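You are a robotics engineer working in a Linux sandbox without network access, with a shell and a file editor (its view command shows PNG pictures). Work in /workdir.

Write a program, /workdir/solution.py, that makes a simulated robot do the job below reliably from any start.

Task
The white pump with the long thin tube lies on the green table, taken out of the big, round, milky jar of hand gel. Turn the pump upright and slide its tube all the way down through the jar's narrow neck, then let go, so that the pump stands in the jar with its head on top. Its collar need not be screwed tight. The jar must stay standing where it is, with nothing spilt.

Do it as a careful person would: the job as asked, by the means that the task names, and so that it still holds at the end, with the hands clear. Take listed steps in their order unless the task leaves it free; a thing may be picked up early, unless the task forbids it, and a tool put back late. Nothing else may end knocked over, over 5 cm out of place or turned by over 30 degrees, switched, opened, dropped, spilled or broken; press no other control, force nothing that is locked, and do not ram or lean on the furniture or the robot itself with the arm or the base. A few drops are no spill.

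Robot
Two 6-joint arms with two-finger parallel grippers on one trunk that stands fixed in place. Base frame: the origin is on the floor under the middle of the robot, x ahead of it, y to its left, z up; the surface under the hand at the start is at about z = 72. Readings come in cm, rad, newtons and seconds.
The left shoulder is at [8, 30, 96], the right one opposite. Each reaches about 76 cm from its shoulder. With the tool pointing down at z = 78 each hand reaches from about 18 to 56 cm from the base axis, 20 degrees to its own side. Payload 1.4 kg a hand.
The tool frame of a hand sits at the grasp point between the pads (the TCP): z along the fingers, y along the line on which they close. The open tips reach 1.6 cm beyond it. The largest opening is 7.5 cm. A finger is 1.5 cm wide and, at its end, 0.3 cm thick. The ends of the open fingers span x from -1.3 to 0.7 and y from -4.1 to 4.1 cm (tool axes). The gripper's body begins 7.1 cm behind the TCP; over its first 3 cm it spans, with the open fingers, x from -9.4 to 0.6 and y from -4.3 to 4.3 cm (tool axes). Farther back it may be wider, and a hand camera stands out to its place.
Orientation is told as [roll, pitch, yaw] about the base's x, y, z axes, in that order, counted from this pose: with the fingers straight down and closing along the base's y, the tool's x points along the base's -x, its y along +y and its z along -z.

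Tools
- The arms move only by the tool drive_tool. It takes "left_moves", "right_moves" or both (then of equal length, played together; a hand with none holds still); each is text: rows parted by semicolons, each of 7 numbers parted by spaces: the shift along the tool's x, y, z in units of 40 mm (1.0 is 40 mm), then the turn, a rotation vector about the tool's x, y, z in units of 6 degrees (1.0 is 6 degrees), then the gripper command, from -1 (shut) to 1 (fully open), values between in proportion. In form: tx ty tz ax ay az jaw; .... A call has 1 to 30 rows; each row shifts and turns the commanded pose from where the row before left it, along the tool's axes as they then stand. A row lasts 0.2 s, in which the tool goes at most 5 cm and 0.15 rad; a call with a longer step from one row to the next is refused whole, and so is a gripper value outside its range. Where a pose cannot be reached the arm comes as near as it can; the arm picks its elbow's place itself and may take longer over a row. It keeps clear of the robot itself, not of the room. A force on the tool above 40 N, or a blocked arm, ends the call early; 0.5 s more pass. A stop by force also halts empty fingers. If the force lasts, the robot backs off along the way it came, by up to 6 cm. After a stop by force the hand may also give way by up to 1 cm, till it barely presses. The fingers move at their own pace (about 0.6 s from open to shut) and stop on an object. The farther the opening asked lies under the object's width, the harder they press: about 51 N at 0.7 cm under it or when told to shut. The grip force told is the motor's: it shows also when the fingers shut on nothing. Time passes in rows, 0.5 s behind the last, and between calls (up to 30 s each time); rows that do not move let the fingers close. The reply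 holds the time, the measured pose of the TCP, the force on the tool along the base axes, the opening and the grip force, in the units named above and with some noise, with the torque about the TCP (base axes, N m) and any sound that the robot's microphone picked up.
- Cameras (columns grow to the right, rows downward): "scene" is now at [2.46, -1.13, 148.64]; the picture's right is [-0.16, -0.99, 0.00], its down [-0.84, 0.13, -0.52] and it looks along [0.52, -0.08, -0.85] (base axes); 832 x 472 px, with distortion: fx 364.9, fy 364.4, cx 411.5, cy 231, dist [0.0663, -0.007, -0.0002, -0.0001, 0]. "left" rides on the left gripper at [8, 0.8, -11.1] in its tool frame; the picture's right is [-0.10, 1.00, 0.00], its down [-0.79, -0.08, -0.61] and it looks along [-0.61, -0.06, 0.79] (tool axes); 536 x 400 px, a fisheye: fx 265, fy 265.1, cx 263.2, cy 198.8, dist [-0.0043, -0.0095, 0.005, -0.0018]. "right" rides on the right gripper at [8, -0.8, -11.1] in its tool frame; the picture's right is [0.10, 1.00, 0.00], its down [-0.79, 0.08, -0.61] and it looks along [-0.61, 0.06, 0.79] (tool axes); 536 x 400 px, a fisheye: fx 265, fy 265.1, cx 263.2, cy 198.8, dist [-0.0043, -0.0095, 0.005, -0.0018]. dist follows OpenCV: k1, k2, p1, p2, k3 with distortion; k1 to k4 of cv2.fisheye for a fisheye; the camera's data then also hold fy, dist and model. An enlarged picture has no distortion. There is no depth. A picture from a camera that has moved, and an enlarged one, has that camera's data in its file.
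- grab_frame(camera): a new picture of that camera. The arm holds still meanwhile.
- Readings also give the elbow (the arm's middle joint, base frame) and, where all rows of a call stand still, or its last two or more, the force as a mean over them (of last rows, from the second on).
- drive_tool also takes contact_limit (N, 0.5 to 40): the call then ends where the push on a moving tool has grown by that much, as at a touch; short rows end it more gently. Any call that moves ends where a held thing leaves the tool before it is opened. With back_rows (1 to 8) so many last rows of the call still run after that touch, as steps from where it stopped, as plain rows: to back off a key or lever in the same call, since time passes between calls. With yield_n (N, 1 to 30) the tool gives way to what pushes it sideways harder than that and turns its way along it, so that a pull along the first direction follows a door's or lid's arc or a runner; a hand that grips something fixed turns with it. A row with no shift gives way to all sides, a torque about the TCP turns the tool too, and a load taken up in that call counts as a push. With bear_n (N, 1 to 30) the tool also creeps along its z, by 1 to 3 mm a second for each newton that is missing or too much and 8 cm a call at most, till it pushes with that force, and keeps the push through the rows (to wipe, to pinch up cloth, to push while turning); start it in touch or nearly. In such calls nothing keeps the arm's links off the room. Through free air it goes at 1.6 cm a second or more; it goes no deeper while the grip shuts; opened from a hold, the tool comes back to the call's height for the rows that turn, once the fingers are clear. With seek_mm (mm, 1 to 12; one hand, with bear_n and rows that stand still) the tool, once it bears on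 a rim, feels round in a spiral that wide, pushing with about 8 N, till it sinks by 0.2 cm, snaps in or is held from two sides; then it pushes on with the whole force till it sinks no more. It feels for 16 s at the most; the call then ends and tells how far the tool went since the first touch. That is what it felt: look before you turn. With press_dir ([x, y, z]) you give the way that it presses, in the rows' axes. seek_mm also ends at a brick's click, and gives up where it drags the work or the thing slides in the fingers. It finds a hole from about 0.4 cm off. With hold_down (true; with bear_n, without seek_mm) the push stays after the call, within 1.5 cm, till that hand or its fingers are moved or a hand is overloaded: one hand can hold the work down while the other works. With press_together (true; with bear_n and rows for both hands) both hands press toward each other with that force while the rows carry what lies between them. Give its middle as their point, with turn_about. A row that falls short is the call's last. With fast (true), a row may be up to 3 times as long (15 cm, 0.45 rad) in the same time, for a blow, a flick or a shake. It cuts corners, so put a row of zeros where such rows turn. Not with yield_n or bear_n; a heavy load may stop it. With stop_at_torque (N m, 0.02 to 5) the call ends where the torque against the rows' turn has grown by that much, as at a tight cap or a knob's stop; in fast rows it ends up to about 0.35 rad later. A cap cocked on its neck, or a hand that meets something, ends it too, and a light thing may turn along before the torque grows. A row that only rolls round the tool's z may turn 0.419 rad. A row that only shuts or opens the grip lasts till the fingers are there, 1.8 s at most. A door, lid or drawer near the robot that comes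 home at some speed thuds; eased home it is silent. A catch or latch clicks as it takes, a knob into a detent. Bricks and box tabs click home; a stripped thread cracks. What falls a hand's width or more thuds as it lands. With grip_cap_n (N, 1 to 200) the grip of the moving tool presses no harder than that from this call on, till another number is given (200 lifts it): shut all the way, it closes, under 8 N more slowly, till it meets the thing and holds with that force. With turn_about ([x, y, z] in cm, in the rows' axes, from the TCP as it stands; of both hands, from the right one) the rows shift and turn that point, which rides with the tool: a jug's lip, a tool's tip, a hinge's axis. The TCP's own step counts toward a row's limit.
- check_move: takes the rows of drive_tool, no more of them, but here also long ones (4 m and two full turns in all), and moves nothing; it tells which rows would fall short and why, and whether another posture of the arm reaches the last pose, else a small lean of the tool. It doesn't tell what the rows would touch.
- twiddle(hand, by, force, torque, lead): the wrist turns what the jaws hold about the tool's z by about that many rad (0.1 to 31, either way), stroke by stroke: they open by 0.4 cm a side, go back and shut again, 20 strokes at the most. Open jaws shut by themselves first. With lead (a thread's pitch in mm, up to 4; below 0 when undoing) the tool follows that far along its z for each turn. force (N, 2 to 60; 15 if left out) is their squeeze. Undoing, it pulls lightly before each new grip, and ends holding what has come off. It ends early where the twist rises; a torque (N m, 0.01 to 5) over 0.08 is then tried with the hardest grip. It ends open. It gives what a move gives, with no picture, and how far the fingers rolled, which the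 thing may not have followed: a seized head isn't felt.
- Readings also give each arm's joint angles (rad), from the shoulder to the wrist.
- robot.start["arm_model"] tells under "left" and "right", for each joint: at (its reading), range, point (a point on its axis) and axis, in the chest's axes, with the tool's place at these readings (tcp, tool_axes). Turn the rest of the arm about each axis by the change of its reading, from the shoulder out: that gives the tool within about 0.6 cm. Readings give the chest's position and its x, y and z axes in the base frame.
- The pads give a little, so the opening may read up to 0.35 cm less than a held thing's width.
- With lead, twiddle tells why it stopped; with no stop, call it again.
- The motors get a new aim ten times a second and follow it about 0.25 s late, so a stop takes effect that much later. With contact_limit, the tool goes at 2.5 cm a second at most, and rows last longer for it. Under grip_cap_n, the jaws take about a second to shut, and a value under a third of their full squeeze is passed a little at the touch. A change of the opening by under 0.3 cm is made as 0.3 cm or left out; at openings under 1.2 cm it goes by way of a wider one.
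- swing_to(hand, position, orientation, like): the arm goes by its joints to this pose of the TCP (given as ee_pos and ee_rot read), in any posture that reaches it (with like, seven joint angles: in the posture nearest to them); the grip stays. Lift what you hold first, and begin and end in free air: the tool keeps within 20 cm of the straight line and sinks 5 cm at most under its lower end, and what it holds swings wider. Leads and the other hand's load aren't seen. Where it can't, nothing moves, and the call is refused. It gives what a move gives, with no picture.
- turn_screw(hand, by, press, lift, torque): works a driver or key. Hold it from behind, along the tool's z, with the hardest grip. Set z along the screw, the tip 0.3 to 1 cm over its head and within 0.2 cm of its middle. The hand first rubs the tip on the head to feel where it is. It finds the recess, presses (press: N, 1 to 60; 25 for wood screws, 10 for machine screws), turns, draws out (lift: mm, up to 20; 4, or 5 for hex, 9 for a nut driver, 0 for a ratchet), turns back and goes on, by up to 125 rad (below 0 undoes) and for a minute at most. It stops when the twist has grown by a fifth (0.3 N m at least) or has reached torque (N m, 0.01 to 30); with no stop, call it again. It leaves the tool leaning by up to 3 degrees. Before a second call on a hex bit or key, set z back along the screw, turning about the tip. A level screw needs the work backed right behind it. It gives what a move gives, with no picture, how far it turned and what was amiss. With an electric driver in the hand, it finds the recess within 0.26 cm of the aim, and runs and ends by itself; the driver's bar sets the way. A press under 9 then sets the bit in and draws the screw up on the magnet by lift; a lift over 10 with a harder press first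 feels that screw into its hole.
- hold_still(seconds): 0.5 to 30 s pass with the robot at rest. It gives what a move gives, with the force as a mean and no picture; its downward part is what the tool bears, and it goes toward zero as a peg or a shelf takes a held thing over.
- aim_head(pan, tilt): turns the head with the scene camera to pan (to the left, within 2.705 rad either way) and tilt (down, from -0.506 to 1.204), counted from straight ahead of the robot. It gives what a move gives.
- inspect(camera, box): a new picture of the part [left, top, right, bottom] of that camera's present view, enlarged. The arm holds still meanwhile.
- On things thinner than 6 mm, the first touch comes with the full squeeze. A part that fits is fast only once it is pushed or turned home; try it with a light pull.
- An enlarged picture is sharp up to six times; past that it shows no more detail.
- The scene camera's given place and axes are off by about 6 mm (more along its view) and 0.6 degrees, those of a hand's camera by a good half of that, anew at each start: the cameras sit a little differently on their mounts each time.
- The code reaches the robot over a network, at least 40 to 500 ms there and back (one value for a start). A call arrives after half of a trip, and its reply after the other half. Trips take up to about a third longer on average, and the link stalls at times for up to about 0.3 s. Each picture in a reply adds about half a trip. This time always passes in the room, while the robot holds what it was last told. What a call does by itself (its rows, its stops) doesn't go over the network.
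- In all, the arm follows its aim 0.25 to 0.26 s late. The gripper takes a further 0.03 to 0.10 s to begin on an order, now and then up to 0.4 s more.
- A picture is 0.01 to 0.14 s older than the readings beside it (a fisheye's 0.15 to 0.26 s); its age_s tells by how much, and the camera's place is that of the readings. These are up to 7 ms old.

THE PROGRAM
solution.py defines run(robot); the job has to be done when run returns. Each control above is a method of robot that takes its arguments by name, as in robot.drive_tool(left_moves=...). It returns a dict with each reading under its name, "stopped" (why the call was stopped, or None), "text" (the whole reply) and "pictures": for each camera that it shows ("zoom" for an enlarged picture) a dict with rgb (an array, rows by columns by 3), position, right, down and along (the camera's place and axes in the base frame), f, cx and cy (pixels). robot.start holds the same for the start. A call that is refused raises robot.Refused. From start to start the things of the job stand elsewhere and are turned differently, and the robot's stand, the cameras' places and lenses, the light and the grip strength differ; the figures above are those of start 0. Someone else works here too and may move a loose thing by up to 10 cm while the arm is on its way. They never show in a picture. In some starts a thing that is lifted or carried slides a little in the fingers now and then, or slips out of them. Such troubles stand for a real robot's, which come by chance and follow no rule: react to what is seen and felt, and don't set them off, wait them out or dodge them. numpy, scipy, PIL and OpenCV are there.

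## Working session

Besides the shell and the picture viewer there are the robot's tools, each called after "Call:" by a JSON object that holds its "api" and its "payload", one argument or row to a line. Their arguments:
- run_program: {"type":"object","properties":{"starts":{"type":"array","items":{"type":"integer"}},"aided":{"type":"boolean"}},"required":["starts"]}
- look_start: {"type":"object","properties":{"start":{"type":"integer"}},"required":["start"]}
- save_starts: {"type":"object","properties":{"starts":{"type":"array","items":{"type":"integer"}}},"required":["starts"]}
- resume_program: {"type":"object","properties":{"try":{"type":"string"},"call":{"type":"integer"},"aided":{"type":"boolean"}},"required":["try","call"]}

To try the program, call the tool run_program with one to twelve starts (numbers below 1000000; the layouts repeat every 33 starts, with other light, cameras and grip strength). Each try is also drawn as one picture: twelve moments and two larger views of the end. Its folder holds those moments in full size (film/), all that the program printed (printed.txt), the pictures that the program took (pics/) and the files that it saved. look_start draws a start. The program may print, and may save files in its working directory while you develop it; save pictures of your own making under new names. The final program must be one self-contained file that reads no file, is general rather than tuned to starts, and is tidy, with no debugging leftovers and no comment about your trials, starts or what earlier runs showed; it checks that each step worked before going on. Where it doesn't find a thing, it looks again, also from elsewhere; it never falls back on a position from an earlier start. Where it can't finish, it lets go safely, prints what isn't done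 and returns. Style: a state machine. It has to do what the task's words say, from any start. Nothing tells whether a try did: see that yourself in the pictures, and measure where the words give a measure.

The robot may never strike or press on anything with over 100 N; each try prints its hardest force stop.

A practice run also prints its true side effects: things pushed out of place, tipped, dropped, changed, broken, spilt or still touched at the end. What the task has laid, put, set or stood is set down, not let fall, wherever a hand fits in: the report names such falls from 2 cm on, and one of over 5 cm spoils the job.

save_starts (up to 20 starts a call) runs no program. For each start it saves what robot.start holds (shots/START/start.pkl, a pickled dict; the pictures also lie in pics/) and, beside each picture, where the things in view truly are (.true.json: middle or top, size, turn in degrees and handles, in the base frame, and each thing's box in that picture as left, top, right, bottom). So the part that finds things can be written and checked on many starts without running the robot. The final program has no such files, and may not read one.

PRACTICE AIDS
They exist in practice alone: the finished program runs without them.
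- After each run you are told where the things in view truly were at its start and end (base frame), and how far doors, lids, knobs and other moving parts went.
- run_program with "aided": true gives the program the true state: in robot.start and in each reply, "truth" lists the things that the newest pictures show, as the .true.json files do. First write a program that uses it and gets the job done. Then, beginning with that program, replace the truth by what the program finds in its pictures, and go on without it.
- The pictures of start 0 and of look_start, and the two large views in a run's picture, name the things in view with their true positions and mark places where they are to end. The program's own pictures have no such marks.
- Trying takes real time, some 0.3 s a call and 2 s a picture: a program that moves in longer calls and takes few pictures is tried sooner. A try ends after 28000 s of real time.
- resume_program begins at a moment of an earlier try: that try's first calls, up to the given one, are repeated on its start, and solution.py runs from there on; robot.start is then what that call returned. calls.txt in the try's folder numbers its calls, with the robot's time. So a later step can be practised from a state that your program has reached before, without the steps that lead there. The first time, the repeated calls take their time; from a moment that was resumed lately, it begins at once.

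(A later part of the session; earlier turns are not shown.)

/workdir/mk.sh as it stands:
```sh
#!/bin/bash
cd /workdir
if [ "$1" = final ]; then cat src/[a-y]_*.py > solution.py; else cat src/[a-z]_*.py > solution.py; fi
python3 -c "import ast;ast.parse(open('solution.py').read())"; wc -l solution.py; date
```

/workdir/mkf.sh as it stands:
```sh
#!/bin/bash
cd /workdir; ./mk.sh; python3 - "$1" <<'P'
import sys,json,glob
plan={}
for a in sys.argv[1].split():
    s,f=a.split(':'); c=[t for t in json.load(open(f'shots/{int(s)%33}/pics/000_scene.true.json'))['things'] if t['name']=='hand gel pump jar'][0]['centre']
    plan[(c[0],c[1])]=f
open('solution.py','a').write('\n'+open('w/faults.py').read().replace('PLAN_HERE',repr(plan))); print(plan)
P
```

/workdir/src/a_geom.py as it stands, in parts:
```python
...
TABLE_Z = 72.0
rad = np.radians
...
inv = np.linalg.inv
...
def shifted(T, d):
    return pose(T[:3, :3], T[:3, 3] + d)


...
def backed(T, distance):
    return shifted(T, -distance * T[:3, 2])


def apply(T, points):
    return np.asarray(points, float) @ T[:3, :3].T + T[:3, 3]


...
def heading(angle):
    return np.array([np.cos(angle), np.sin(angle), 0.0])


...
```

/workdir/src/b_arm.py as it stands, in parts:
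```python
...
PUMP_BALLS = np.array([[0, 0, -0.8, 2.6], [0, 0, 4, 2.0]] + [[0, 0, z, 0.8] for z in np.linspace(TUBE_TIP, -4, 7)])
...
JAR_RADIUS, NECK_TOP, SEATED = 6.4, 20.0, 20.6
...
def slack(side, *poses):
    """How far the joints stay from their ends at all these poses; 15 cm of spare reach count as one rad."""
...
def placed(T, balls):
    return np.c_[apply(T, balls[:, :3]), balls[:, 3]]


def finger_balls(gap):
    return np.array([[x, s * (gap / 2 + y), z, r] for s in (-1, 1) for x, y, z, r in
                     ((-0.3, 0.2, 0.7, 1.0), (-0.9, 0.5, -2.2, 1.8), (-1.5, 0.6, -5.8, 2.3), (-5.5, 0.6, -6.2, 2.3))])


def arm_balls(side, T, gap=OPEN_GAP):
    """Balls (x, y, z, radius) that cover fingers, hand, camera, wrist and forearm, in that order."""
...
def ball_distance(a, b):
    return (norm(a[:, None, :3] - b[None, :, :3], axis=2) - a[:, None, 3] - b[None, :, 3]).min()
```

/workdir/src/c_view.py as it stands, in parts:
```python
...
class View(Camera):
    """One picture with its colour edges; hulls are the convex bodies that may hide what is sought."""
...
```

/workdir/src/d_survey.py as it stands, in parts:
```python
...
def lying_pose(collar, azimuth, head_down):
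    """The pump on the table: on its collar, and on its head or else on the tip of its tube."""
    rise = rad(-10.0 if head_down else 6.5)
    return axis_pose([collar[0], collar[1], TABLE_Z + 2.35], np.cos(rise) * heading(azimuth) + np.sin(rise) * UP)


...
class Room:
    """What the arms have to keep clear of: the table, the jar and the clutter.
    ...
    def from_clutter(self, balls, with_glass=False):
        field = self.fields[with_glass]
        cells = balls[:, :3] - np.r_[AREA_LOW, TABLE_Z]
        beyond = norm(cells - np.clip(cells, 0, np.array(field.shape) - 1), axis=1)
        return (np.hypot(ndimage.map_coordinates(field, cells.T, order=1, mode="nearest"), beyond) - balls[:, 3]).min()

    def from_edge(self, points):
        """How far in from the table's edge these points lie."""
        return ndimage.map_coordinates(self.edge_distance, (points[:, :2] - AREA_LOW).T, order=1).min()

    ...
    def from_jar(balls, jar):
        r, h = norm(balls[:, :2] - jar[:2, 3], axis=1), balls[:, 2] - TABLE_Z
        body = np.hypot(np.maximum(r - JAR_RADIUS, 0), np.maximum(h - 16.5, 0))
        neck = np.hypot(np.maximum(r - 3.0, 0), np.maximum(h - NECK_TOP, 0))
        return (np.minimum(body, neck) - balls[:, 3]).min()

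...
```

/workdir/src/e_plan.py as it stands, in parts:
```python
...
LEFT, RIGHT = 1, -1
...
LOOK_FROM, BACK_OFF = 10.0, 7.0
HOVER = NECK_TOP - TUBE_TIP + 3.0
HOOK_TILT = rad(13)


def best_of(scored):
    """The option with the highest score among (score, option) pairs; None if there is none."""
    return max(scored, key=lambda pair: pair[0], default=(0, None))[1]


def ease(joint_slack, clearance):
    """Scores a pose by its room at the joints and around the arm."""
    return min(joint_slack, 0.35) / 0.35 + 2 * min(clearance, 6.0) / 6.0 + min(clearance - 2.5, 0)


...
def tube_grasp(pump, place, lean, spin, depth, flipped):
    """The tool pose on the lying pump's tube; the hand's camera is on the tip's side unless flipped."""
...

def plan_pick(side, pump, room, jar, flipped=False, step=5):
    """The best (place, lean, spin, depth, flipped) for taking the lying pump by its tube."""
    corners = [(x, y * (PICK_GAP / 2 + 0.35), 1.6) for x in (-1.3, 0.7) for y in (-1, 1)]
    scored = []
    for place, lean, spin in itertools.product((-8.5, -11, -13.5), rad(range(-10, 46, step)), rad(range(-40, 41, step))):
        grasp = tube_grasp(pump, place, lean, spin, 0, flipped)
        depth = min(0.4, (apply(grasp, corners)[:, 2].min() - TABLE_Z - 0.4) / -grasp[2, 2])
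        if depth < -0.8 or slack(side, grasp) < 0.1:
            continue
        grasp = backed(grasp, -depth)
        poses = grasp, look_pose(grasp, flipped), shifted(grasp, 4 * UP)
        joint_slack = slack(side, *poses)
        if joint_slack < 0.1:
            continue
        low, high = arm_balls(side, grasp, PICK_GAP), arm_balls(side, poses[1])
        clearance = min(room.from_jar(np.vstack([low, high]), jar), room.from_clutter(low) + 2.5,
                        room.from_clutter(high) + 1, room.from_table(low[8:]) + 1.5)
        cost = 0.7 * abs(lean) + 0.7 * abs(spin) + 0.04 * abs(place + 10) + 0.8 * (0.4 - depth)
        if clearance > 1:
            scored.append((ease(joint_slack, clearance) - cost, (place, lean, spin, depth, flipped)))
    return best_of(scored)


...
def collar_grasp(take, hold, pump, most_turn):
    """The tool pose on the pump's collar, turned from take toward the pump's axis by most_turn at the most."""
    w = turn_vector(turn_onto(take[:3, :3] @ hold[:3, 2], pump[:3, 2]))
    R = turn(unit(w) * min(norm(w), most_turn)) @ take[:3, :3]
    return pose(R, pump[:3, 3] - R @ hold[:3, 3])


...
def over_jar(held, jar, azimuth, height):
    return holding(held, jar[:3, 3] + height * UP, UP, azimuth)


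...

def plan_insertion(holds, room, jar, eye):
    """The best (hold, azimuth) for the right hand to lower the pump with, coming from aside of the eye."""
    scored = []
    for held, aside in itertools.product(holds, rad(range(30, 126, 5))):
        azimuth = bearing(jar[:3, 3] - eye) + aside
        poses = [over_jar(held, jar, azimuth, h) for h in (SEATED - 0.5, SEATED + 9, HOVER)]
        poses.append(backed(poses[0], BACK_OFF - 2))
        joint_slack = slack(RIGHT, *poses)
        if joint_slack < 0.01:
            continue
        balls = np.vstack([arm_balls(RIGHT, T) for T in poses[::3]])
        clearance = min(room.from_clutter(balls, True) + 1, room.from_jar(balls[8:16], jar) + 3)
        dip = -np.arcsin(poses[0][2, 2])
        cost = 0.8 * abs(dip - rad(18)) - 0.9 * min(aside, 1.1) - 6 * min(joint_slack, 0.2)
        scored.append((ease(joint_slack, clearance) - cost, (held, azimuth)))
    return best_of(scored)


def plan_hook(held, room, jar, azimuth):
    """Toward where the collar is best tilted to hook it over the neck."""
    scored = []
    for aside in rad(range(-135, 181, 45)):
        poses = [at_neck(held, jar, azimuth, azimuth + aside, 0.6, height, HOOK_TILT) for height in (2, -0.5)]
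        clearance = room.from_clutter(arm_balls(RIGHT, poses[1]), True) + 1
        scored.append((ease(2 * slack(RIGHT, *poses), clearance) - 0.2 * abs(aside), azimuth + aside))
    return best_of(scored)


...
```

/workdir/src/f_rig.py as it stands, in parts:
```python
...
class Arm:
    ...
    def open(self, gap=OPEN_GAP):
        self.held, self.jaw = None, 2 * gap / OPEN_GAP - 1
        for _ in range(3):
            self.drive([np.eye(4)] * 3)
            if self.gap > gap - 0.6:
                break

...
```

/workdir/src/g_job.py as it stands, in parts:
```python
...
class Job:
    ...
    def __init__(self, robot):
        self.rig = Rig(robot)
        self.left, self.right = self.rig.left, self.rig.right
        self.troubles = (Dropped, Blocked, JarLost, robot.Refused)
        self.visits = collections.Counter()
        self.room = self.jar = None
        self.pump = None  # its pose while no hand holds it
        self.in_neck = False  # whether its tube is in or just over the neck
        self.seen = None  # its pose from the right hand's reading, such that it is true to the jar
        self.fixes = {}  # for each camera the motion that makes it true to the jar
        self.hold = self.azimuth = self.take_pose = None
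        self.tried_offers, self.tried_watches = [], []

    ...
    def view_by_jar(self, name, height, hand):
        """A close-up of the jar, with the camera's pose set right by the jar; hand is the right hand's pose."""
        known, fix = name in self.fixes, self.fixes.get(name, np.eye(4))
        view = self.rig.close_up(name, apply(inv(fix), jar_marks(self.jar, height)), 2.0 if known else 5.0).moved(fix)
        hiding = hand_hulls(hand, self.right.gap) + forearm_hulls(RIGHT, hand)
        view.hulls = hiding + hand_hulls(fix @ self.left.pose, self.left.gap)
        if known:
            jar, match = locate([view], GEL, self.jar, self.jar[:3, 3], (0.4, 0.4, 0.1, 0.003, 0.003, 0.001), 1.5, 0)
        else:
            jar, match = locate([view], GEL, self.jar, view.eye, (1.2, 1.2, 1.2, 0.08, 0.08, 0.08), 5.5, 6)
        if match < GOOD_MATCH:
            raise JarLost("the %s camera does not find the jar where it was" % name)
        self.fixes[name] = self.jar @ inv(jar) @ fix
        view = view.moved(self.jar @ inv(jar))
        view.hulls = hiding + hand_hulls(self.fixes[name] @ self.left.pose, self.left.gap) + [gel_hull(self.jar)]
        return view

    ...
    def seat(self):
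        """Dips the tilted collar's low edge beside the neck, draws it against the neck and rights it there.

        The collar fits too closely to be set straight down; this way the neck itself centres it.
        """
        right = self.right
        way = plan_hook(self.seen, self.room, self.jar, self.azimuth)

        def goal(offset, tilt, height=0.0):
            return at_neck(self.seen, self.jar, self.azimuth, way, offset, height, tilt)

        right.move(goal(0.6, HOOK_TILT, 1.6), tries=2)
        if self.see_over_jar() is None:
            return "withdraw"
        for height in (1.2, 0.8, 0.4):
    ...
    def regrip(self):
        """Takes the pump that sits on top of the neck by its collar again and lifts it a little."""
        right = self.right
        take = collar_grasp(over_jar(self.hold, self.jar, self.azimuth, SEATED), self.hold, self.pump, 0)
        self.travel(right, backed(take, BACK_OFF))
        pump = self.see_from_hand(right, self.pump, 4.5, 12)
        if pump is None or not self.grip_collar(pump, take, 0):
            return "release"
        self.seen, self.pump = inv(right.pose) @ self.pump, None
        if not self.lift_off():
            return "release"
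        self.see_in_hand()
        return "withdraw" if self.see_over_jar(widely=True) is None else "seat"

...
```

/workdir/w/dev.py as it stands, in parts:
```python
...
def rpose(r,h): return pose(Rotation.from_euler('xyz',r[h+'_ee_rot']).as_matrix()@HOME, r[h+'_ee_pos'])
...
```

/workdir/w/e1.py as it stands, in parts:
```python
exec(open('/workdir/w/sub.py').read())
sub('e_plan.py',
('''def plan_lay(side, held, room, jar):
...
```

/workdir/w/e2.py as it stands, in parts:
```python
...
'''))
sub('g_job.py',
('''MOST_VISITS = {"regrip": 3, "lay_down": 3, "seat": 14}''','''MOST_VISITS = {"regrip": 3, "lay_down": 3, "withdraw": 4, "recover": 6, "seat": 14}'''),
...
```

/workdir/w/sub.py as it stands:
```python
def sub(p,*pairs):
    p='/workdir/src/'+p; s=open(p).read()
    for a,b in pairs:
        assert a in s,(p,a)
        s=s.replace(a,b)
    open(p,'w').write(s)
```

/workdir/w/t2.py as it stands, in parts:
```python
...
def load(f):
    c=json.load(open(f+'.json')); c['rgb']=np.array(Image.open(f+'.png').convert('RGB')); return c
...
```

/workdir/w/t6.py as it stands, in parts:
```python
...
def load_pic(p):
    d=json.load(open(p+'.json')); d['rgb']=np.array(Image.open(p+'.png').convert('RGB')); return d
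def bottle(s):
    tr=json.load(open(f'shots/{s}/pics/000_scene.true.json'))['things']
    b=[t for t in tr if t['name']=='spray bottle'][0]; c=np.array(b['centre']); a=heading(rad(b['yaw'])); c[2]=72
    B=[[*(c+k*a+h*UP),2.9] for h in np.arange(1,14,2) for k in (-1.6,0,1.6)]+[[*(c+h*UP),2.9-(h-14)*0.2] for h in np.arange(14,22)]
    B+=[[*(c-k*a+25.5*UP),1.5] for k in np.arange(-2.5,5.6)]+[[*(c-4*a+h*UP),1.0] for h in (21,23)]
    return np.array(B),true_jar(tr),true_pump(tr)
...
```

```bash
cd /workdir && python3 - <<'E'
import pickle,numpy as np
L=pickle.load(open('runs/021_start0/log.pkl','rb'))
for i in (24,34,37,40,58,85,103):
    r=L[i]['reading']; print(i,r['right_joint angles'],r['right_ee_pos'],r['right_ee_rot'],r['right_elbow'])
import glob
s=pickle.load(open(sorted(glob.glob('shots/*/start.pkl'))[0],'rb'))
print(s['arm_model']['right'])
E
```

```text
24 [0.335, 0.44, 0.0, 1.693, 0.195, 0.906, -0.422] [50.42, -5.19, 94.14] [0.162, -0.991, 0.965] [18.5, -25.61, 119.91]
34 [0.353, 0.454, 0.0, 1.735, 0.068, 0.946, -0.424] [51.44, -4.49, 93.43] [0.037, -1.03, 1.058] [18.7, -25.3, 119.7]
37 [0.37, 0.393, 0.0, 1.88, -0.145, 0.96, -0.475] [51.1, -4.02, 94.12] [-0.267, -1.105, 1.358] [17.3, -25.59, 120.41]
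40 [0.323, 0.415, 0.0, 2.124, -0.593, 0.855, -0.346] [49.76, -5.03, 91.89] [-0.312, -1.276, 1.4] [17.98, -26.0, 120.21]
58 [0.318, 0.387, 0.0, 2.159, -0.597, 0.85, -0.342] [49.0, -5.46, 91.93] [-0.288, -1.276, 1.375] [17.41, -26.3, 120.39]
85 [0.305, 0.38, 0.0, 2.208, -0.667, 0.843, -0.358] [48.72, -6.13, 91.72] [-0.414, -1.285, 1.494] [17.3, -26.4, 120.51]
103 [0.248, 0.456, 0.0, 2.115, -0.597, 0.688, -0.087] [48.46, -6.27, 91.14] [0.726, -1.23, 0.416] [19.2, -26.71, 119.69]
{'at': [0.00105, 0.46565, 0.0, 1.627, 1.05226, 1.56399, -0.00471], 'range': [[-2.58309, 3.01942], [-1.53589, 2.05949], [0.0, 0.0], [0.03491, 3.05433], [-1.53589, 1.53589], [0.03491, 3.10669], [-2.05949, 2.05949]], 'point': [[6.0, -30.0, -4.09], [8.0, -30.0, 0.0], [8.0, -30.0, 0.0], [19.85, -29.98, 23.59], [44.08, -29.96, 16.58], [48.01, -29.95, 9.16], [44.05, -29.93, 5.65]], 'axis': [[0.0, 0.0, 1.0], [-0.0011, 1.0, 0.0], [0.0, 0.0, 0.0], [-0.0011, 1.0, 0.0], [-0.0011, 1.0, 0.0], [-1.0, -0.0011, 0.0035], [-0.0035, 0.0067, -1.0]], 'slides': [False, False, False, False, False, False, False], 'tcp': [39.6, -29.87, -7.44], 'tool_axes': [[-1.0, -0.0059, 0.0034], [-0.0059, 1.0, 0.0067], [-0.0035, 0.0067, -1.0]]}
```

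```bash
cd /workdir && cat src/d_survey.py && tail -30 runs/021_start4/dbg.txt | cut -c1-200; grep -n "STATE\|   ! " runs/021_start8/dbg.txt | cut -c1-200; cat w/t9.py | head -50
```

```text
# ---------------------------------------------------------------- finding things on the table

AREA_LOW, AREA_HIGH = np.array([20.0, -60.0]), np.array([104.0, 56.0])
TALLEST, CLEAR_TALLEST = 28, 16


def plane_grid(cell, z):
    x, y = (np.arange(low, high, cell) for low, high in zip(AREA_LOW, AREA_HIGH))
    return np.stack(np.broadcast_arrays(x[:, None], y[None], z), -1)


def table_colour(view):
    """How much each pixel has the green of the table top, from 0 to 1."""
    uv = view.project(plane_grid(2.0, TABLE_Z))
    green, light = (view.sample(image, uv)[view.inside(uv)] for image in (view.green, view.light))
    if len(green) < 50:
        return np.zeros_like(view.green)
    top = green > 0.7 * np.percentile(green, 85)
    level = max(np.median(green[top]), 0.02)
    lit = view.light > 0.45 * np.median(light[top])
    return (np.clip((view.green / level - 0.35) / 0.4, 0, 1) * lit).astype(np.float32)


def table_top(view, colour):
    """Which cells of the 1 cm grid lie on the table."""
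    green = view.sample(colour, view.project(plane_grid(1.0, TABLE_Z))) > 0.5
    labels, count = ndimage.label(ndimage.binary_opening(green, iterations=2))
    top = np.zeros(green.shape, np.uint8)
    if count:
        sizes = np.bincount(labels.ravel())[1:]
        cells = np.argwhere(np.isin(labels, 1 + np.flatnonzero(sizes > 0.15 * sizes.max())))
        cv2.fillConvexPoly(top, cv2.convexHull(cells[:, ::-1].astype(np.int32)), 1)
    return top > 0


def peaks_of(score, width, count):
    cells = np.argwhere((score == ndimage.maximum_filter(score, width)) & (score > 0))
    return cells[np.argsort(-score[tuple(cells.T)])[:count]]


def find_jar(view):
    """The pose of the round column on the table that looks most like the jar, and its agreement."""
    colour = table_colour(view)
    feet = plane_grid(1.0, TABLE_Z)
    ahead = unit((feet - view.eye) * [1, 1, 0])
    beside = np.cross(UP, ahead)
    radius, low, high = GEL[0]
    maps = np.array([view.edge_map(direction, 3) for direction in range(16)])
    marks = [(side * beside, h, UP) for side in (-1, 1) for h in np.linspace(low + 1, high - 1, 7)]
    for a in np.arange(24) * np.pi / 12:
        outward, along = np.cos(a) * ahead + np.sin(a) * beside, np.cos(a) * beside - np.sin(a) * ahead
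        marks += [(outward, h, along) for h in ((low, high) if np.cos(a) < -0.1 else (high,))]
    score = np.zeros(feet.shape[:2])
    for outward, h, along in marks:
        point = feet + radius * outward + h * UP
        uv = view.project(point)
        run = view.project(point + 0.1 * along) - uv
        direction = np.round(np.arctan2(-run[..., 0], run[..., 1]) * 16 / np.pi).astype(int) % 16
        u, v = np.clip(np.round(uv), 0, [view.width - 1, view.height - 1]).astype(int).transpose(2, 0, 1)
        score += maps[direction, v, u] * view.inside(uv)
    pale = 1 - view.sample(cv2.blur(colour, (15, 15)), view.project(feet + high * UP))
    score *= pale * table_top(view, colour)
    found = [locate([view], GEL, pose(np.eye(3), foot), foot, (3, 3, 0.5, 0.008, 0.008, 0.001), 2.0, 0)
             for foot in feet[tuple(peaks_of(score, 5, 8).T)]]
    return max(found, key=lambda f: f[1], default=(None, 0.0))


def lying_pose(collar, azimuth, head_down):
    """The pump on the table: on its collar, and on its head or else on the tip of its tube."""
    rise = rad(-10.0 if head_down else 6.5)
    return axis_pose([collar[0], collar[1], TABLE_Z + 2.35], np.cos(rise) * heading(azimuth) + np.sin(rise) * UP)


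def pump_candidates(view):
    """Likely places of the lying pump, best first, as (collar, azimuth): pale thin lines that end in a blob."""
    cell, level = 0.25, TABLE_Z + 2.6
    colour = table_colour(view)
    grid = plane_grid(cell, level)
    uv = view.project(grid)
    near = cv2.resize(ndimage.binary_dilation(table_top(view, colour), iterations=4).astype(np.uint8), grid.shape[1::-1])
    pale = view.sample(np.log(view.rgb[..., 0] + view.rgb[..., 2] + 20), uv)
    blob = cv2.blur(view.sample(1 - colour, uv) * np.clip(1 + 2 * (pale - np.median(pale[near > 0])), 0, 1), (13, 13)) * near
    size = int(np.hypot(*pale.shape))
    found = []
    for degrees in np.arange(0, 180, 1.5):
        M = cv2.getRotationMatrix2D((pale.shape[1] / 2, pale.shape[0] / 2), degrees, 1)
        M[:, 2] += (size - np.array(pale.shape[::-1])) / 2
        lines = cv2.blur(cv2.warpAffine(pale, M, (size, size)), (7, 1))
        ridge = lines - np.maximum(np.roll(lines, 3, 0), np.roll(lines, -3, 0))
        ridge = cv2.blur(np.clip(ridge, -0.03, 0.15), (62, 1))
        blobs = cv2.warpAffine(blob, M, (size, size))
        back = cv2.invertAffineTransform(M)
        for sign in (-1, 1):
            score = np.roll(ridge, sign * 40, 1) * blobs
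            for _ in range(3):
                _, best, _, (u, v) = cv2.minMaxLoc(score)
                score[max(v - 16, 0):v + 16, max(u - 24, 0):u + 24] = 0
                found.append((best, AREA_LOW + cell * (back @ [u - 10 * sign, v, 1])[::-1], bearing(sign * back[::-1, 0])))
    kept = []
    for score, collar, azimuth in sorted(found, key=lambda f: -f[0]):
        if score > 0.015 and all(norm(collar - c) > 5 or abs(wrap(azimuth - a)) > 0.5 for c, a in kept):
            kept.append((collar, azimuth))
    return kept[:6]


def covered(view, balls):
    mask = np.zeros((view.height, view.width), np.uint8)
    for ball in balls:
        if (ball[:3] - view.eye) @ view.T[:3, 2] > 5:
            cv2.circle(mask, view.project(ball[:3]).astype(int).tolist(), int(ball[3] * view.pixels_per_cm(ball[:3])), 1, -1)
    return mask


def around(cells, distance):
    """The columns of the grid within distance of these cells."""
    return (cells.any() & (ndimage.distance_transform_edt(~cells) <= distance))[..., None]


class Room:
    """What the arms have to keep clear of: the table, the jar and the clutter.

    Clutter may stand on each 1 cm cell as high as the table is hidden above it. Tall things may overhang,
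    and clear ones show only in part.
    """

    def __init__(self, view, known_balls):
        colour = table_colour(view)
        top = table_top(view, colour)
        free = cv2.erode(np.maximum(colour, covered(view, known_balls)), np.ones((3, 3)))
        levels = np.arange(60)
        hidden = np.zeros(top.shape + levels.shape, bool)
        for h in range(TALLEST):
            uv = view.project(plane_grid(1.0, TABLE_Z + h + 1))
            hidden[..., h] = (view.sample(free, uv) < 0.5) & view.inside(uv)
        heights = np.logical_and.accumulate(hidden, 2).sum(2) * ndimage.binary_erosion(top, border_value=1)
        heights = ndimage.grey_opening(heights, size=(2, 2))
        solid = (levels < heights[..., None]) | (hidden & around(heights > 20, 5.5) & (levels > 18))
        glass = around(heights > 3, 3.0) & (levels < CLEAR_TALLEST)
        self.fields = [ndimage.distance_transform_edt(~cells) if cells.any() else np.full(cells.shape, 50.0)
                       for cells in (solid, solid | glass)]
        self.edge_distance = ndimage.distance_transform_edt(np.pad(top, 1))[1:-1, 1:-1]

    def from_clutter(self, balls, with_glass=False):
        field = self.fields[with_glass]
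        cells = balls[:, :3] - np.r_[AREA_LOW, TABLE_Z]
        beyond = norm(cells - np.clip(cells, 0, np.array(field.shape) - 1), axis=1)
        return (np.hypot(ndimage.map_coordinates(field, cells.T, order=1, mode="nearest"), beyond) - balls[:, 3]).min()

    def from_edge(self, points):
        """How far in from the table's edge these points lie."""
        return ndimage.map_coordinates(self.edge_distance, (points[:, :2] - AREA_LOW).T, order=1).min()

    @staticmethod
    def from_table(balls):
        return (balls[:, 2] - TABLE_Z - balls[:, 3]).min()

    @staticmethod
    def from_jar(balls, jar):
        r, h = norm(balls[:, :2] - jar[:2, 3], axis=1), balls[:, 2] - TABLE_Z
        body = np.hypot(np.maximum(r - JAR_RADIUS, 0), np.maximum(h - 16.5, 0))
        neck = np.hypot(np.maximum(r - 3.0, 0), np.maximum(h - NECK_TOP, 0))
        return (np.minimum(body, neck) - balls[:, 3]).min()

    def clearance(self, balls, jar):
        return min(self.from_clutter(balls), self.from_table(balls), self.from_jar(balls, jar))

  0 c7 see_jar J m=0.66 d=[-0.3   0.05  0.43] 0.7deg 1.2s
  1 c8 see_lying_pump P m=0.79 d=[-0.41  0.01  0.53] 2.7deg 0.4s
  2 c8 see_lying_pump P m=0.59 d=[0.13 0.27 0.3 ] 4.4deg 0.2s
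  jar [ 64.1  -12.51] true [ 63.2 -12.2  72. ] pump (array([69.78, 16.15, 74.88]), array([ 0.85,  0.51, -0.14])) dip 5 az 48
STATE pick t 9.9 call 8 gaps 7.49 7.49
  3 c11 see_from_hand P m=0.68 d=[-0.6  -0.21 -0.21] 4.6deg err [ 0.57 -0.67  0.42] 6.3 0.6s
  4 c14 see_from_hand P m=0.59 d=[-0.17  0.02  0.16] 0.5deg err [ 0.4  -0.64  0.58] 6.5 0.4s
STATE offer t 28.6 call 17 gaps 0.36 7.49
   ! 22 left 42.6 None ['heard: thud'] [54.64, 8.05, 98.22] gap 7.13
  FAULT dropped from left [54.61  8.03 98.25]
STATE take t 44.4 call 23 gaps 0.0 7.49
  5 c24 see_swung P m=0.24 d=[-6.78  1.73 -3.39] 6.0deg err [-17.59   4.54  33.66] 90.9 1.0s
  6 c24 see_swung P m=0.11 d=[-2.54 -4.16  5.26] 6.8deg err [-10.86  -4.88  40.72] 90.7 0.9s
  7 c24 see_swung P m=0.20 d=[-4.48  2.01 -4.81] 4.4deg err [-17.92   8.59  32.26] 98.3 0.9s
  8 c24 see_swung P m=0.13 d=[-0.23 -8.31  2.8 ] 14.4deg err [ -6.51 -11.9   35.29] 71.2 1.2s
  9 c24 see_swung P m=0.12 d=[-2.79  0.66 -1.02] 3.7deg err [-18.68  10.81  34.48] 104.9 0.8s
  10 c24 see_swung P m=0.14 d=[-0.42 -6.21  5.75] 3.2deg err [ -5.35 -11.64  34.25] 73.9 1.2s
  11 c24 see_swung P m=0.28 d=[-2.49 -0.32  1.43] 10.3deg err [-20.38  12.75  33.99] 111.0 0.6s
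  12 c24 see_swung P m=0.19 d=[2.21 0.27 0.77] 11.7deg err [-2.21 -5.78 24.73] 60.2 0.8s
  13 c24 see_swung P m=0.29 d=[-3.75 -0.13  1.75] 5.2deg err [-22.91  14.87  30.32] 105.7 0.6s
  14 c24 polished P m=0.29 d=[-0.27  1.09  0.33] 3.2deg err [-23.18  15.96  30.65] 107.2 0.3s
  15 c24 polished P m=0.34 d=[-0.15  0.9   0.2 ] 1.7deg err [-23.33  16.85  30.85] 107.9 0.3s
STATE offer t 44.4 call 24 gaps 0.0 7.49
STATE recover t 58.7 call 25 gaps 0.0 7.49
STATE survey t 62.0 call 27 gaps 7.49 7.49
  16 c32 see_jar J m=0.66 d=[-0.3   0.05  0.4 ] 0.7deg 0.2s
  17 c33 see_lying_pump P m=0.74 d=[-2.93 -2.68  0.12] 5.1deg 0.6s
  18 c33 see_lying_pump P m=0.51 d=[-2.77 -2.8  -0.14] 4.8deg 0.3s
  jar [ 64.15 -12.52] true [ 63.2 -12.2  72. ] pump (array([68.4 ,  3.07, 74.47]), array([-0.59, -0.79, -0.18])) dip 5 az 48
STATE pick t 68.0 call 33 gaps 7.49 7.49
1:STATE survey t 0.0 call 0 gaps 7.51 7.51
6:STATE pick t 10.4 call 8 gaps 7.51 7.51
10:STATE offer t 32.8 call 19 gaps 0.68 7.51
11:STATE take t 44.7 call 23 gaps 0.49 7.51
13:STATE offer t 44.7 call 24 gaps 0.49 7.51
14:STATE take t 57.5 call 30 gaps 0.49 7.51
20:STATE hover t 76.7 call 46 gaps 4.48 4.56
22:STATE aim t 86.9 call 51 gaps 7.48 4.56
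29:STATE lower t 91.6 call 57 gaps 7.48 4.56
39:STATE seat t 105.9 call 69 gaps 7.48 4.56
69:STATE seat t 132.6 call 95 gaps 7.48 4.56
95:STATE withdraw t 156.0 call 118 gaps 7.48 4.59
96:STATE survey t 164.7 call 122 gaps 7.48 4.59
99:STATE hover t 174.5 call 129 gaps 7.48 4.59
101:STATE aim t 186.4 call 134 gaps 7.48 4.59
108:STATE lower t 191.3 call 140 gaps 7.48 4.59
118:STATE seat t 205.8 call 152 gaps 7.48 4.59
144:STATE release t 229.2 call 175 gaps 7.48 4.59
145:STATE check t 238.7 call 179 gaps 7.48 7.48
exec(open('/workdir/w/t6.py').read().split("if __name__")[0])
for run in sys.argv[1:]:
    s=int(run.split('start')[1])%33; B,J,P=bottle(s)
    L=pickle.load(open(f'runs/{run}/log.pkl','rb')); st=L[0]['reading']
    v=View(load_pic(sorted(glob.glob(f'runs/{run}/pics/*scene.png'))[1][:-4]))
    balls=[arm_balls(k,rpose(st,h))+[0,0,0,2] for k,h in ((1,'left'),(-1,'right'))]
    Je=L[1]['jar']; t=[time.time()]
    room=Room(v,np.vstack(balls+[placed(Je,np.array([[0,0,h,7.5] for h in (1,5,10,15)])),placed(P,PUMP_BALLS+[0,0,0,1.2])])); t.append(time.time())
    hold,az=plan_insertion([collar_hold(d) for d in rad(range(-15,31,5))],room,Je,v.eye); t.append(time.time())
    ps=[over_jar(hold,J,az,h) for h in (SEATED,HOVER)]; way=plan_hook(hold,room,Je,az)
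    b=arm_balls(RIGHT,ps[0]); hk=at_neck(hold,J,az,way,.6,0,HOOK_TILT)
    print(run,J[:2,3],'dip %.0f az %.0f sl %.2f cl %.1f true %.1f cam z %.1f hook %.0f sl %.2f true %.1f'%(np.degrees(-np.arcsin(hold[2,2])),np.degrees(az),slack(RIGHT,*ps),room.from_clutter(b,True),ball_distance(b,B),b[14,2]-2.1,np.degrees(way-az),slack(RIGHT,hk),ball_distance(arm_balls(RIGHT,hk),B)),b[14,:2])
    g=plan_pick(LEFT,P,room,Je); held=inv(tube_grasp(P,*g))@P; t.append(time.time())
    print('   pick',np.array(g,float),'%.2f'%slack(1,tube_grasp(P,*g)))
    for sw in (0,45):
        h=turned(held,turn([0,rad(sw),0]),np.zeros(3)); pl=plan_handover(h,hold,room,Je,[])
        if pl is None: print('   none',sw); continue
        give,take=pl; print('   sw',sw,(give@h)[:3,3],(give@h)[:2,2],'az %.0f %.0f'%(np.degrees(bearing(give[:3,1]))-90,np.degrees(bearing(take[:3,2]))),'d %.1f sl %.2f %.2f cl %.1f'%(ball_distance(arm_balls(1,give,.5),arm_balls(-1,take)),slack(1,give),slack(-1,take),room.clearance(np.vstack([arm_balls(1,give),placed(give@h,PUMP_BALLS)]),Je)))
```

```bash
cd /workdir && cat w/t6.py | head -30; cat w/sub.py; cat > w/t10.py <<'E'
exec(open('/workdir/w/t6.py').read().split("if __name__")[0])
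run=sys.argv[1]
s=int(run.split('start')[1])%33; B,J,P=bottle(s)
L=pickle.load(open(f'runs/{run}/log.pkl','rb')); st=L[0]['reading']
v=View(load_pic(sorted(glob.glob(f'runs/{run}/pics/*scene.png'))[1][:-4]))
balls=[arm_balls(k,rpose(st,h))+[0,0,0,2] for k,h in ((1,'left'),(-1,'right'))]
Je=L[1]['jar']
room=Room(v,np.vstack(balls+[placed(Je,np.array([[0,0,h,7.5] for h in (1,5,10,15)])),placed(P,PUMP_BALLS+[0,0,0,1.2])]))
print('jar',Je[:2,3])
def where(pump):
    for side,fl in itertools.product((LEFT,RIGHT),(False,True)):
        g=plan_pick(side,pump,room,Je,fl,10)
        if g is not None: return {(1,False):'L',(1,True):'l',(-1,False):'R',(-1,True):'r'}[side,fl]
    return '.'
for x in range(78,36,-8):
    row=''
    for y in range(22,-30,-8):
        cell=''
        for az in range(0,360,45):
            pump=lying_pose(np.array([x,y])+9.7*heading(rad(az))[:2],rad(az),True); b=placed(pump,PUMP_BALLS)
            if room.from_edge(np.array([[x,y,72.]]))<2 or room.from_edge(b[:1])<1 or room.from_jar(b,Je)<0 or room.from_clutter(b[2:]+[0,0,3,0])<-0.5: cell+=' '
            else: cell+=where(pump)
        row+=cell+'|'
    print(x,row,flush=True)
E
time python3 w/t10.py 021_start4
```

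```text
exec(open('/workdir/w/dev.py').read())
from PIL import Image
def load_pic(p):
    d=json.load(open(p+'.json')); d['rgb']=np.array(Image.open(p+'.png').convert('RGB')); return d
def bottle(s):
    tr=json.load(open(f'shots/{s}/pics/000_scene.true.json'))['things']
    b=[t for t in tr if t['name']=='spray bottle'][0]; c=np.array(b['centre']); a=heading(rad(b['yaw'])); c[2]=72
    B=[[*(c+k*a+h*UP),2.9] for h in np.arange(1,14,2) for k in (-1.6,0,1.6)]+[[*(c+h*UP),2.9-(h-14)*0.2] for h in np.arange(14,22)]
    B+=[[*(c-k*a+25.5*UP),1.5] for k in np.arange(-2.5,5.6)]+[[*(c-4*a+h*UP),1.0] for h in (21,23)]
    return np.array(B),true_jar(tr),true_pump(tr)
if __name__=='__main__':
  for run in sys.argv[1:]:
    s=int(run.split('start')[1]); B,J,P=bottle(s)
    L=pickle.load(open(f'runs/{run}/log.pkl','rb')); st=L[0]['reading']
    v=View(load_pic(sorted(glob.glob(f'runs/{run}/pics/*scene.png'))[1][:-4]))
    balls=[arm_balls(k,rpose(st,h))+[0,0,0,2] for k,h in ((1,'left'),(-1,'right'))]
    Je=L[1]['jar']
    room=Room(clutter_heights(v,np.vstack(balls+[placed(Je,np.array([[0,0,h,7.5] for h in (1,5,10,15)]))])))
    print(run,J[:2,3])
    for dip in (10,20,30,40):
        out=''
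        for az in range(30,121,10):
            h=collar_hold(rad(dip)); ps=[over_jar(h,J,rad(az),z) for z in (SEATED-1,SEATED+9,HOVER+1)]; ps.append(backed(ps[0],5))
            sl=slack(RIGHT,*ps)
            if slack(RIGHT,ps[0])<0: out+='%20s'%'-'; continue
            b=np.vstack([arm_balls(RIGHT,T) for T in ps[::3]]); be=b.copy(); be[:,:3]+=Je[:3,3]-J[:3,3]
            out+='  %3d:%5.2f %4.1f/%4.1f'%(az,sl,room.from_clutter(be),ball_distance(b,B))
        print(dip,out)
def sub(p,*pairs):
    p='/workdir/src/'+p; s=open(p).read()
    for a,b in pairs:
        assert a in s,(p,a)
        s=s.replace(a,b)
    open(p,'w').write(s)
jar [ 64.1  -12.51]
78 ........|....  ..|... ... |..... ..| ...  ..|...  ...|... ... |
70 LLLlllLL| L  ll  |.  ll  L|.  .l  .|        | .   .  |..  r.. |
62 LLLlllLL|LLLllLLL|LLLllL L|LL  lL  |        |        |R  rrr R|
54 LLL lLLL|LLLllLLL|LLLllLLL|LLl lLL | Ll  LL |  ll  LR|R RrrrRR|
46 LL   LLL|LLL lLLL|LLLllLLL|LLlllLLL|  lllLLL|  ll  LL|R Rrr RR|
38         |LL   LLL|LLL lLLL|LLlllLLL|   l   L|        |RR  rr  |
real	0m23.456s
user	0m21.527s
sys	0m0.193s
```

```bash
cd /workdir && python3 - <<'E'
exec(open('w/sub.py').read())
sub('e_plan.py',
('''    for place, lean, spin in itertools.product((-8.5, -11, -13.5), rad(range(-10, 46, step)), rad(range(-40, 41, step))):
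        grasp = tube_grasp(pump, place, lean, spin, 0, flipped)
        depth = min(0.4, (apply(grasp, corners)[:, 2].min() - TABLE_Z - 0.4) / -grasp[2, 2])
        if depth < -0.8 or slack(side, grasp) < 0.1:
            continue
''','''    for place, lean, spin in itertools.product(TUBE_PLACES, rad(range(-10, 46, 5)), rad(range(-45, 46, 5))):
        grasp = tube_grasp(pump, place, lean, spin, 0, flipped)
        depth = min(0.4, (apply(grasp, corners)[:, 2].min() - TABLE_Z - 0.4) / -grasp[2, 2])
        if depth < -0.8 or slack(side, grasp) < 0.03:
            continue
'''),
('''        if joint_slack < 0.1:
            continue
        low, high =''','''        if joint_slack < 0.03 or ball_distance(placed(grasp, finger_balls(0.5)), placed(pump, PUMP_BALLS[:2])) < 0:
            continue
        low, high ='''),
('''        if clearance > 1:
            scored.append((ease(joint_slack, clearance) - cost, (place,''','''        cost += 0.4 * max(abs(place + 11) - 2.5, 0) + 15 * max(0.1 - joint_slack, 0)
        if clearance > 1:
            scored.append((ease(joint_slack, clearance) - cost, (place,'''),
('def plan_pick(side, pump, room, jar, flipped=False, step=5):','def plan_pick(side, pump, room, jar, flipped):'),
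('HOOK_TILT = rad(13)\n','HOOK_TILT = rad(13)\nTUBE_PLACES = (-5.5, -8.5, -11.0, -13.5, -16.5)\n'),
('''def plan_insertion(holds''','''def room_at_jar(poses, room, jar):
    """How much room the right arm has at these poses, with its fingers over the jar."""
    arms = [arm_balls(RIGHT, T) for T in poses]
    return min(room.from_clutter(np.vstack(arms), True) + 1, room.from_jar(arms[0][8:16], jar) + 3)


def plan_insertion(holds'''),
('''        balls = np.vstack([arm_balls(RIGHT, T) for T in poses[::3]])
        clearance = min(room.from_clutter(balls, True) + 1, room.from_jar(balls[8:16], jar) + 3)
        dip =''','''        dip ='''),
('scored.append((ease(joint_slack, clearance) - cost, (held, azimuth)))','scored.append((ease(joint_slack, room_at_jar(poses[::3], room, jar)) - cost, (held, azimuth)))'),
('''def plan_hook(held, room, jar, azimuth):
    """Toward where the collar is best tilted to hook it over the neck."""''','''def plan_hook(held, room, jar, azimuth, drift):
    """Toward where the collar is best tilted to hook it over the neck; that draws the jar a little the other way."""'''),
('''        scored.append((ease(2 * slack(RIGHT, *poses), clearance) - 0.2 * abs(aside), azimuth + aside))
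    return best_of(scored)
''','''        score = ease(2 * slack(RIGHT, *poses), clearance) - 0.2 * abs(aside) + 0.35 * heading(azimuth + aside) @ drift
        scored.append((score, azimuth + aside))
    return best_of(scored)


def plan_regrip(pump, hold, room, jar, azimuth):
    """The tool pose on the collar of a pump that sits askew on the neck, with room for righting it."""
    scored = []
    for most_turn in rad((0, 8, 16, 24)):
        take = collar_grasp(over_jar(hold, jar, azimuth, SEATED), hold, pump, most_turn)
        poses = take, backed(take, BACK_OFF), over_jar(inv(take) @ pump, jar, azimuth, SEATED)
        scored.append((ease(2 * slack(RIGHT, *poses), room_at_jar(poses, room, jar)) + most_turn, take))
    return best_of(scored)
'''))
sub('g_job.py',
('''        self.pump = None  # its pose while''','''        self.drift = np.zeros(3)  # how far the work at its neck has shifted the jar
        self.pump = None  # its pose while'''),
('''        self.fixes[name] = self.jar @ inv(jar) @ fix
''','''        if name == "scene":
            shift = (jar - self.jar)[:3, 3] * [1, 1, 0]
            self.jar, self.drift = shifted(self.jar, shift), self.drift + shift
        self.fixes[name] = self.jar @ inv(jar) @ fix
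'''),
('plan_hook(self.seen, self.room, self.jar, self.azimuth)','plan_hook(self.seen, self.room, self.jar, self.azimuth, self.drift)'),
('take = collar_grasp(over_jar(self.hold, self.jar, self.azimuth, SEATED), self.hold, self.pump, 0)','take = plan_regrip(self.pump, self.hold, self.room, self.jar, self.azimuth)'),
)
E
sed -i 's/plan_pick(side,pump,room,Je,fl,10)/plan_pick(side,pump,room,Je,fl)/; s/range(78,36,-8)/range(78,60,-4)/' w/t10.py; time python3 w/t10.py 021_start4
```

```text
jar [ 64.1  -12.51]
78 .L.lll.L|...l  .L|... ... |..... ..| ...  ..|...  ...|... r.. |
74 LLLlllLL|L  l   L|LL  lL  |. .ll ..|  ..  ..| ..  .. |R.. r...|
70 LLLlllLL| L  lL  |L  ll  L|L  ll  .|        | .   .  |RR  r.. |
66 LLLlllLL| LL lLL |L Lll  L|L  ll  L|        |        |RR  rr R|
62 LLLlllLL|LLLllLLL|LLLllL L|LL  lL  |        |        |R  rrr R|
real	1m33.877s
user	1m30.279s
sys	0m0.146s
```

```bash
cd /workdir && ./mkf.sh "0:unseated 1:slipL0 3:slipNeck 6:slipHover 9:pump4 10:jar8 11:search 12:stuckR 13:stuckL 14:stuckNeck 15:withdraw 16:layR"
```

```text
1601 solution.py
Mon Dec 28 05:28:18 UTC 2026
{(50.3, -5.2): 'unseated', (74.0, -11.6): 'slipL0', (55.6, -18.2): 'slipNeck', (43.5, -1.6): 'slipHover', (62.1, -2.0): 'pump4', (68.2, -8.6): 'jar8', (65.8, -14.8): 'search', (53.3, -9.5): 'stuckR', (53.0, -13.5): 'stuckL', (65.6, -20.2): 'stuckNeck', (69.8, -14.2): 'withdraw', (60.5, -6.3): 'layR'}
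```

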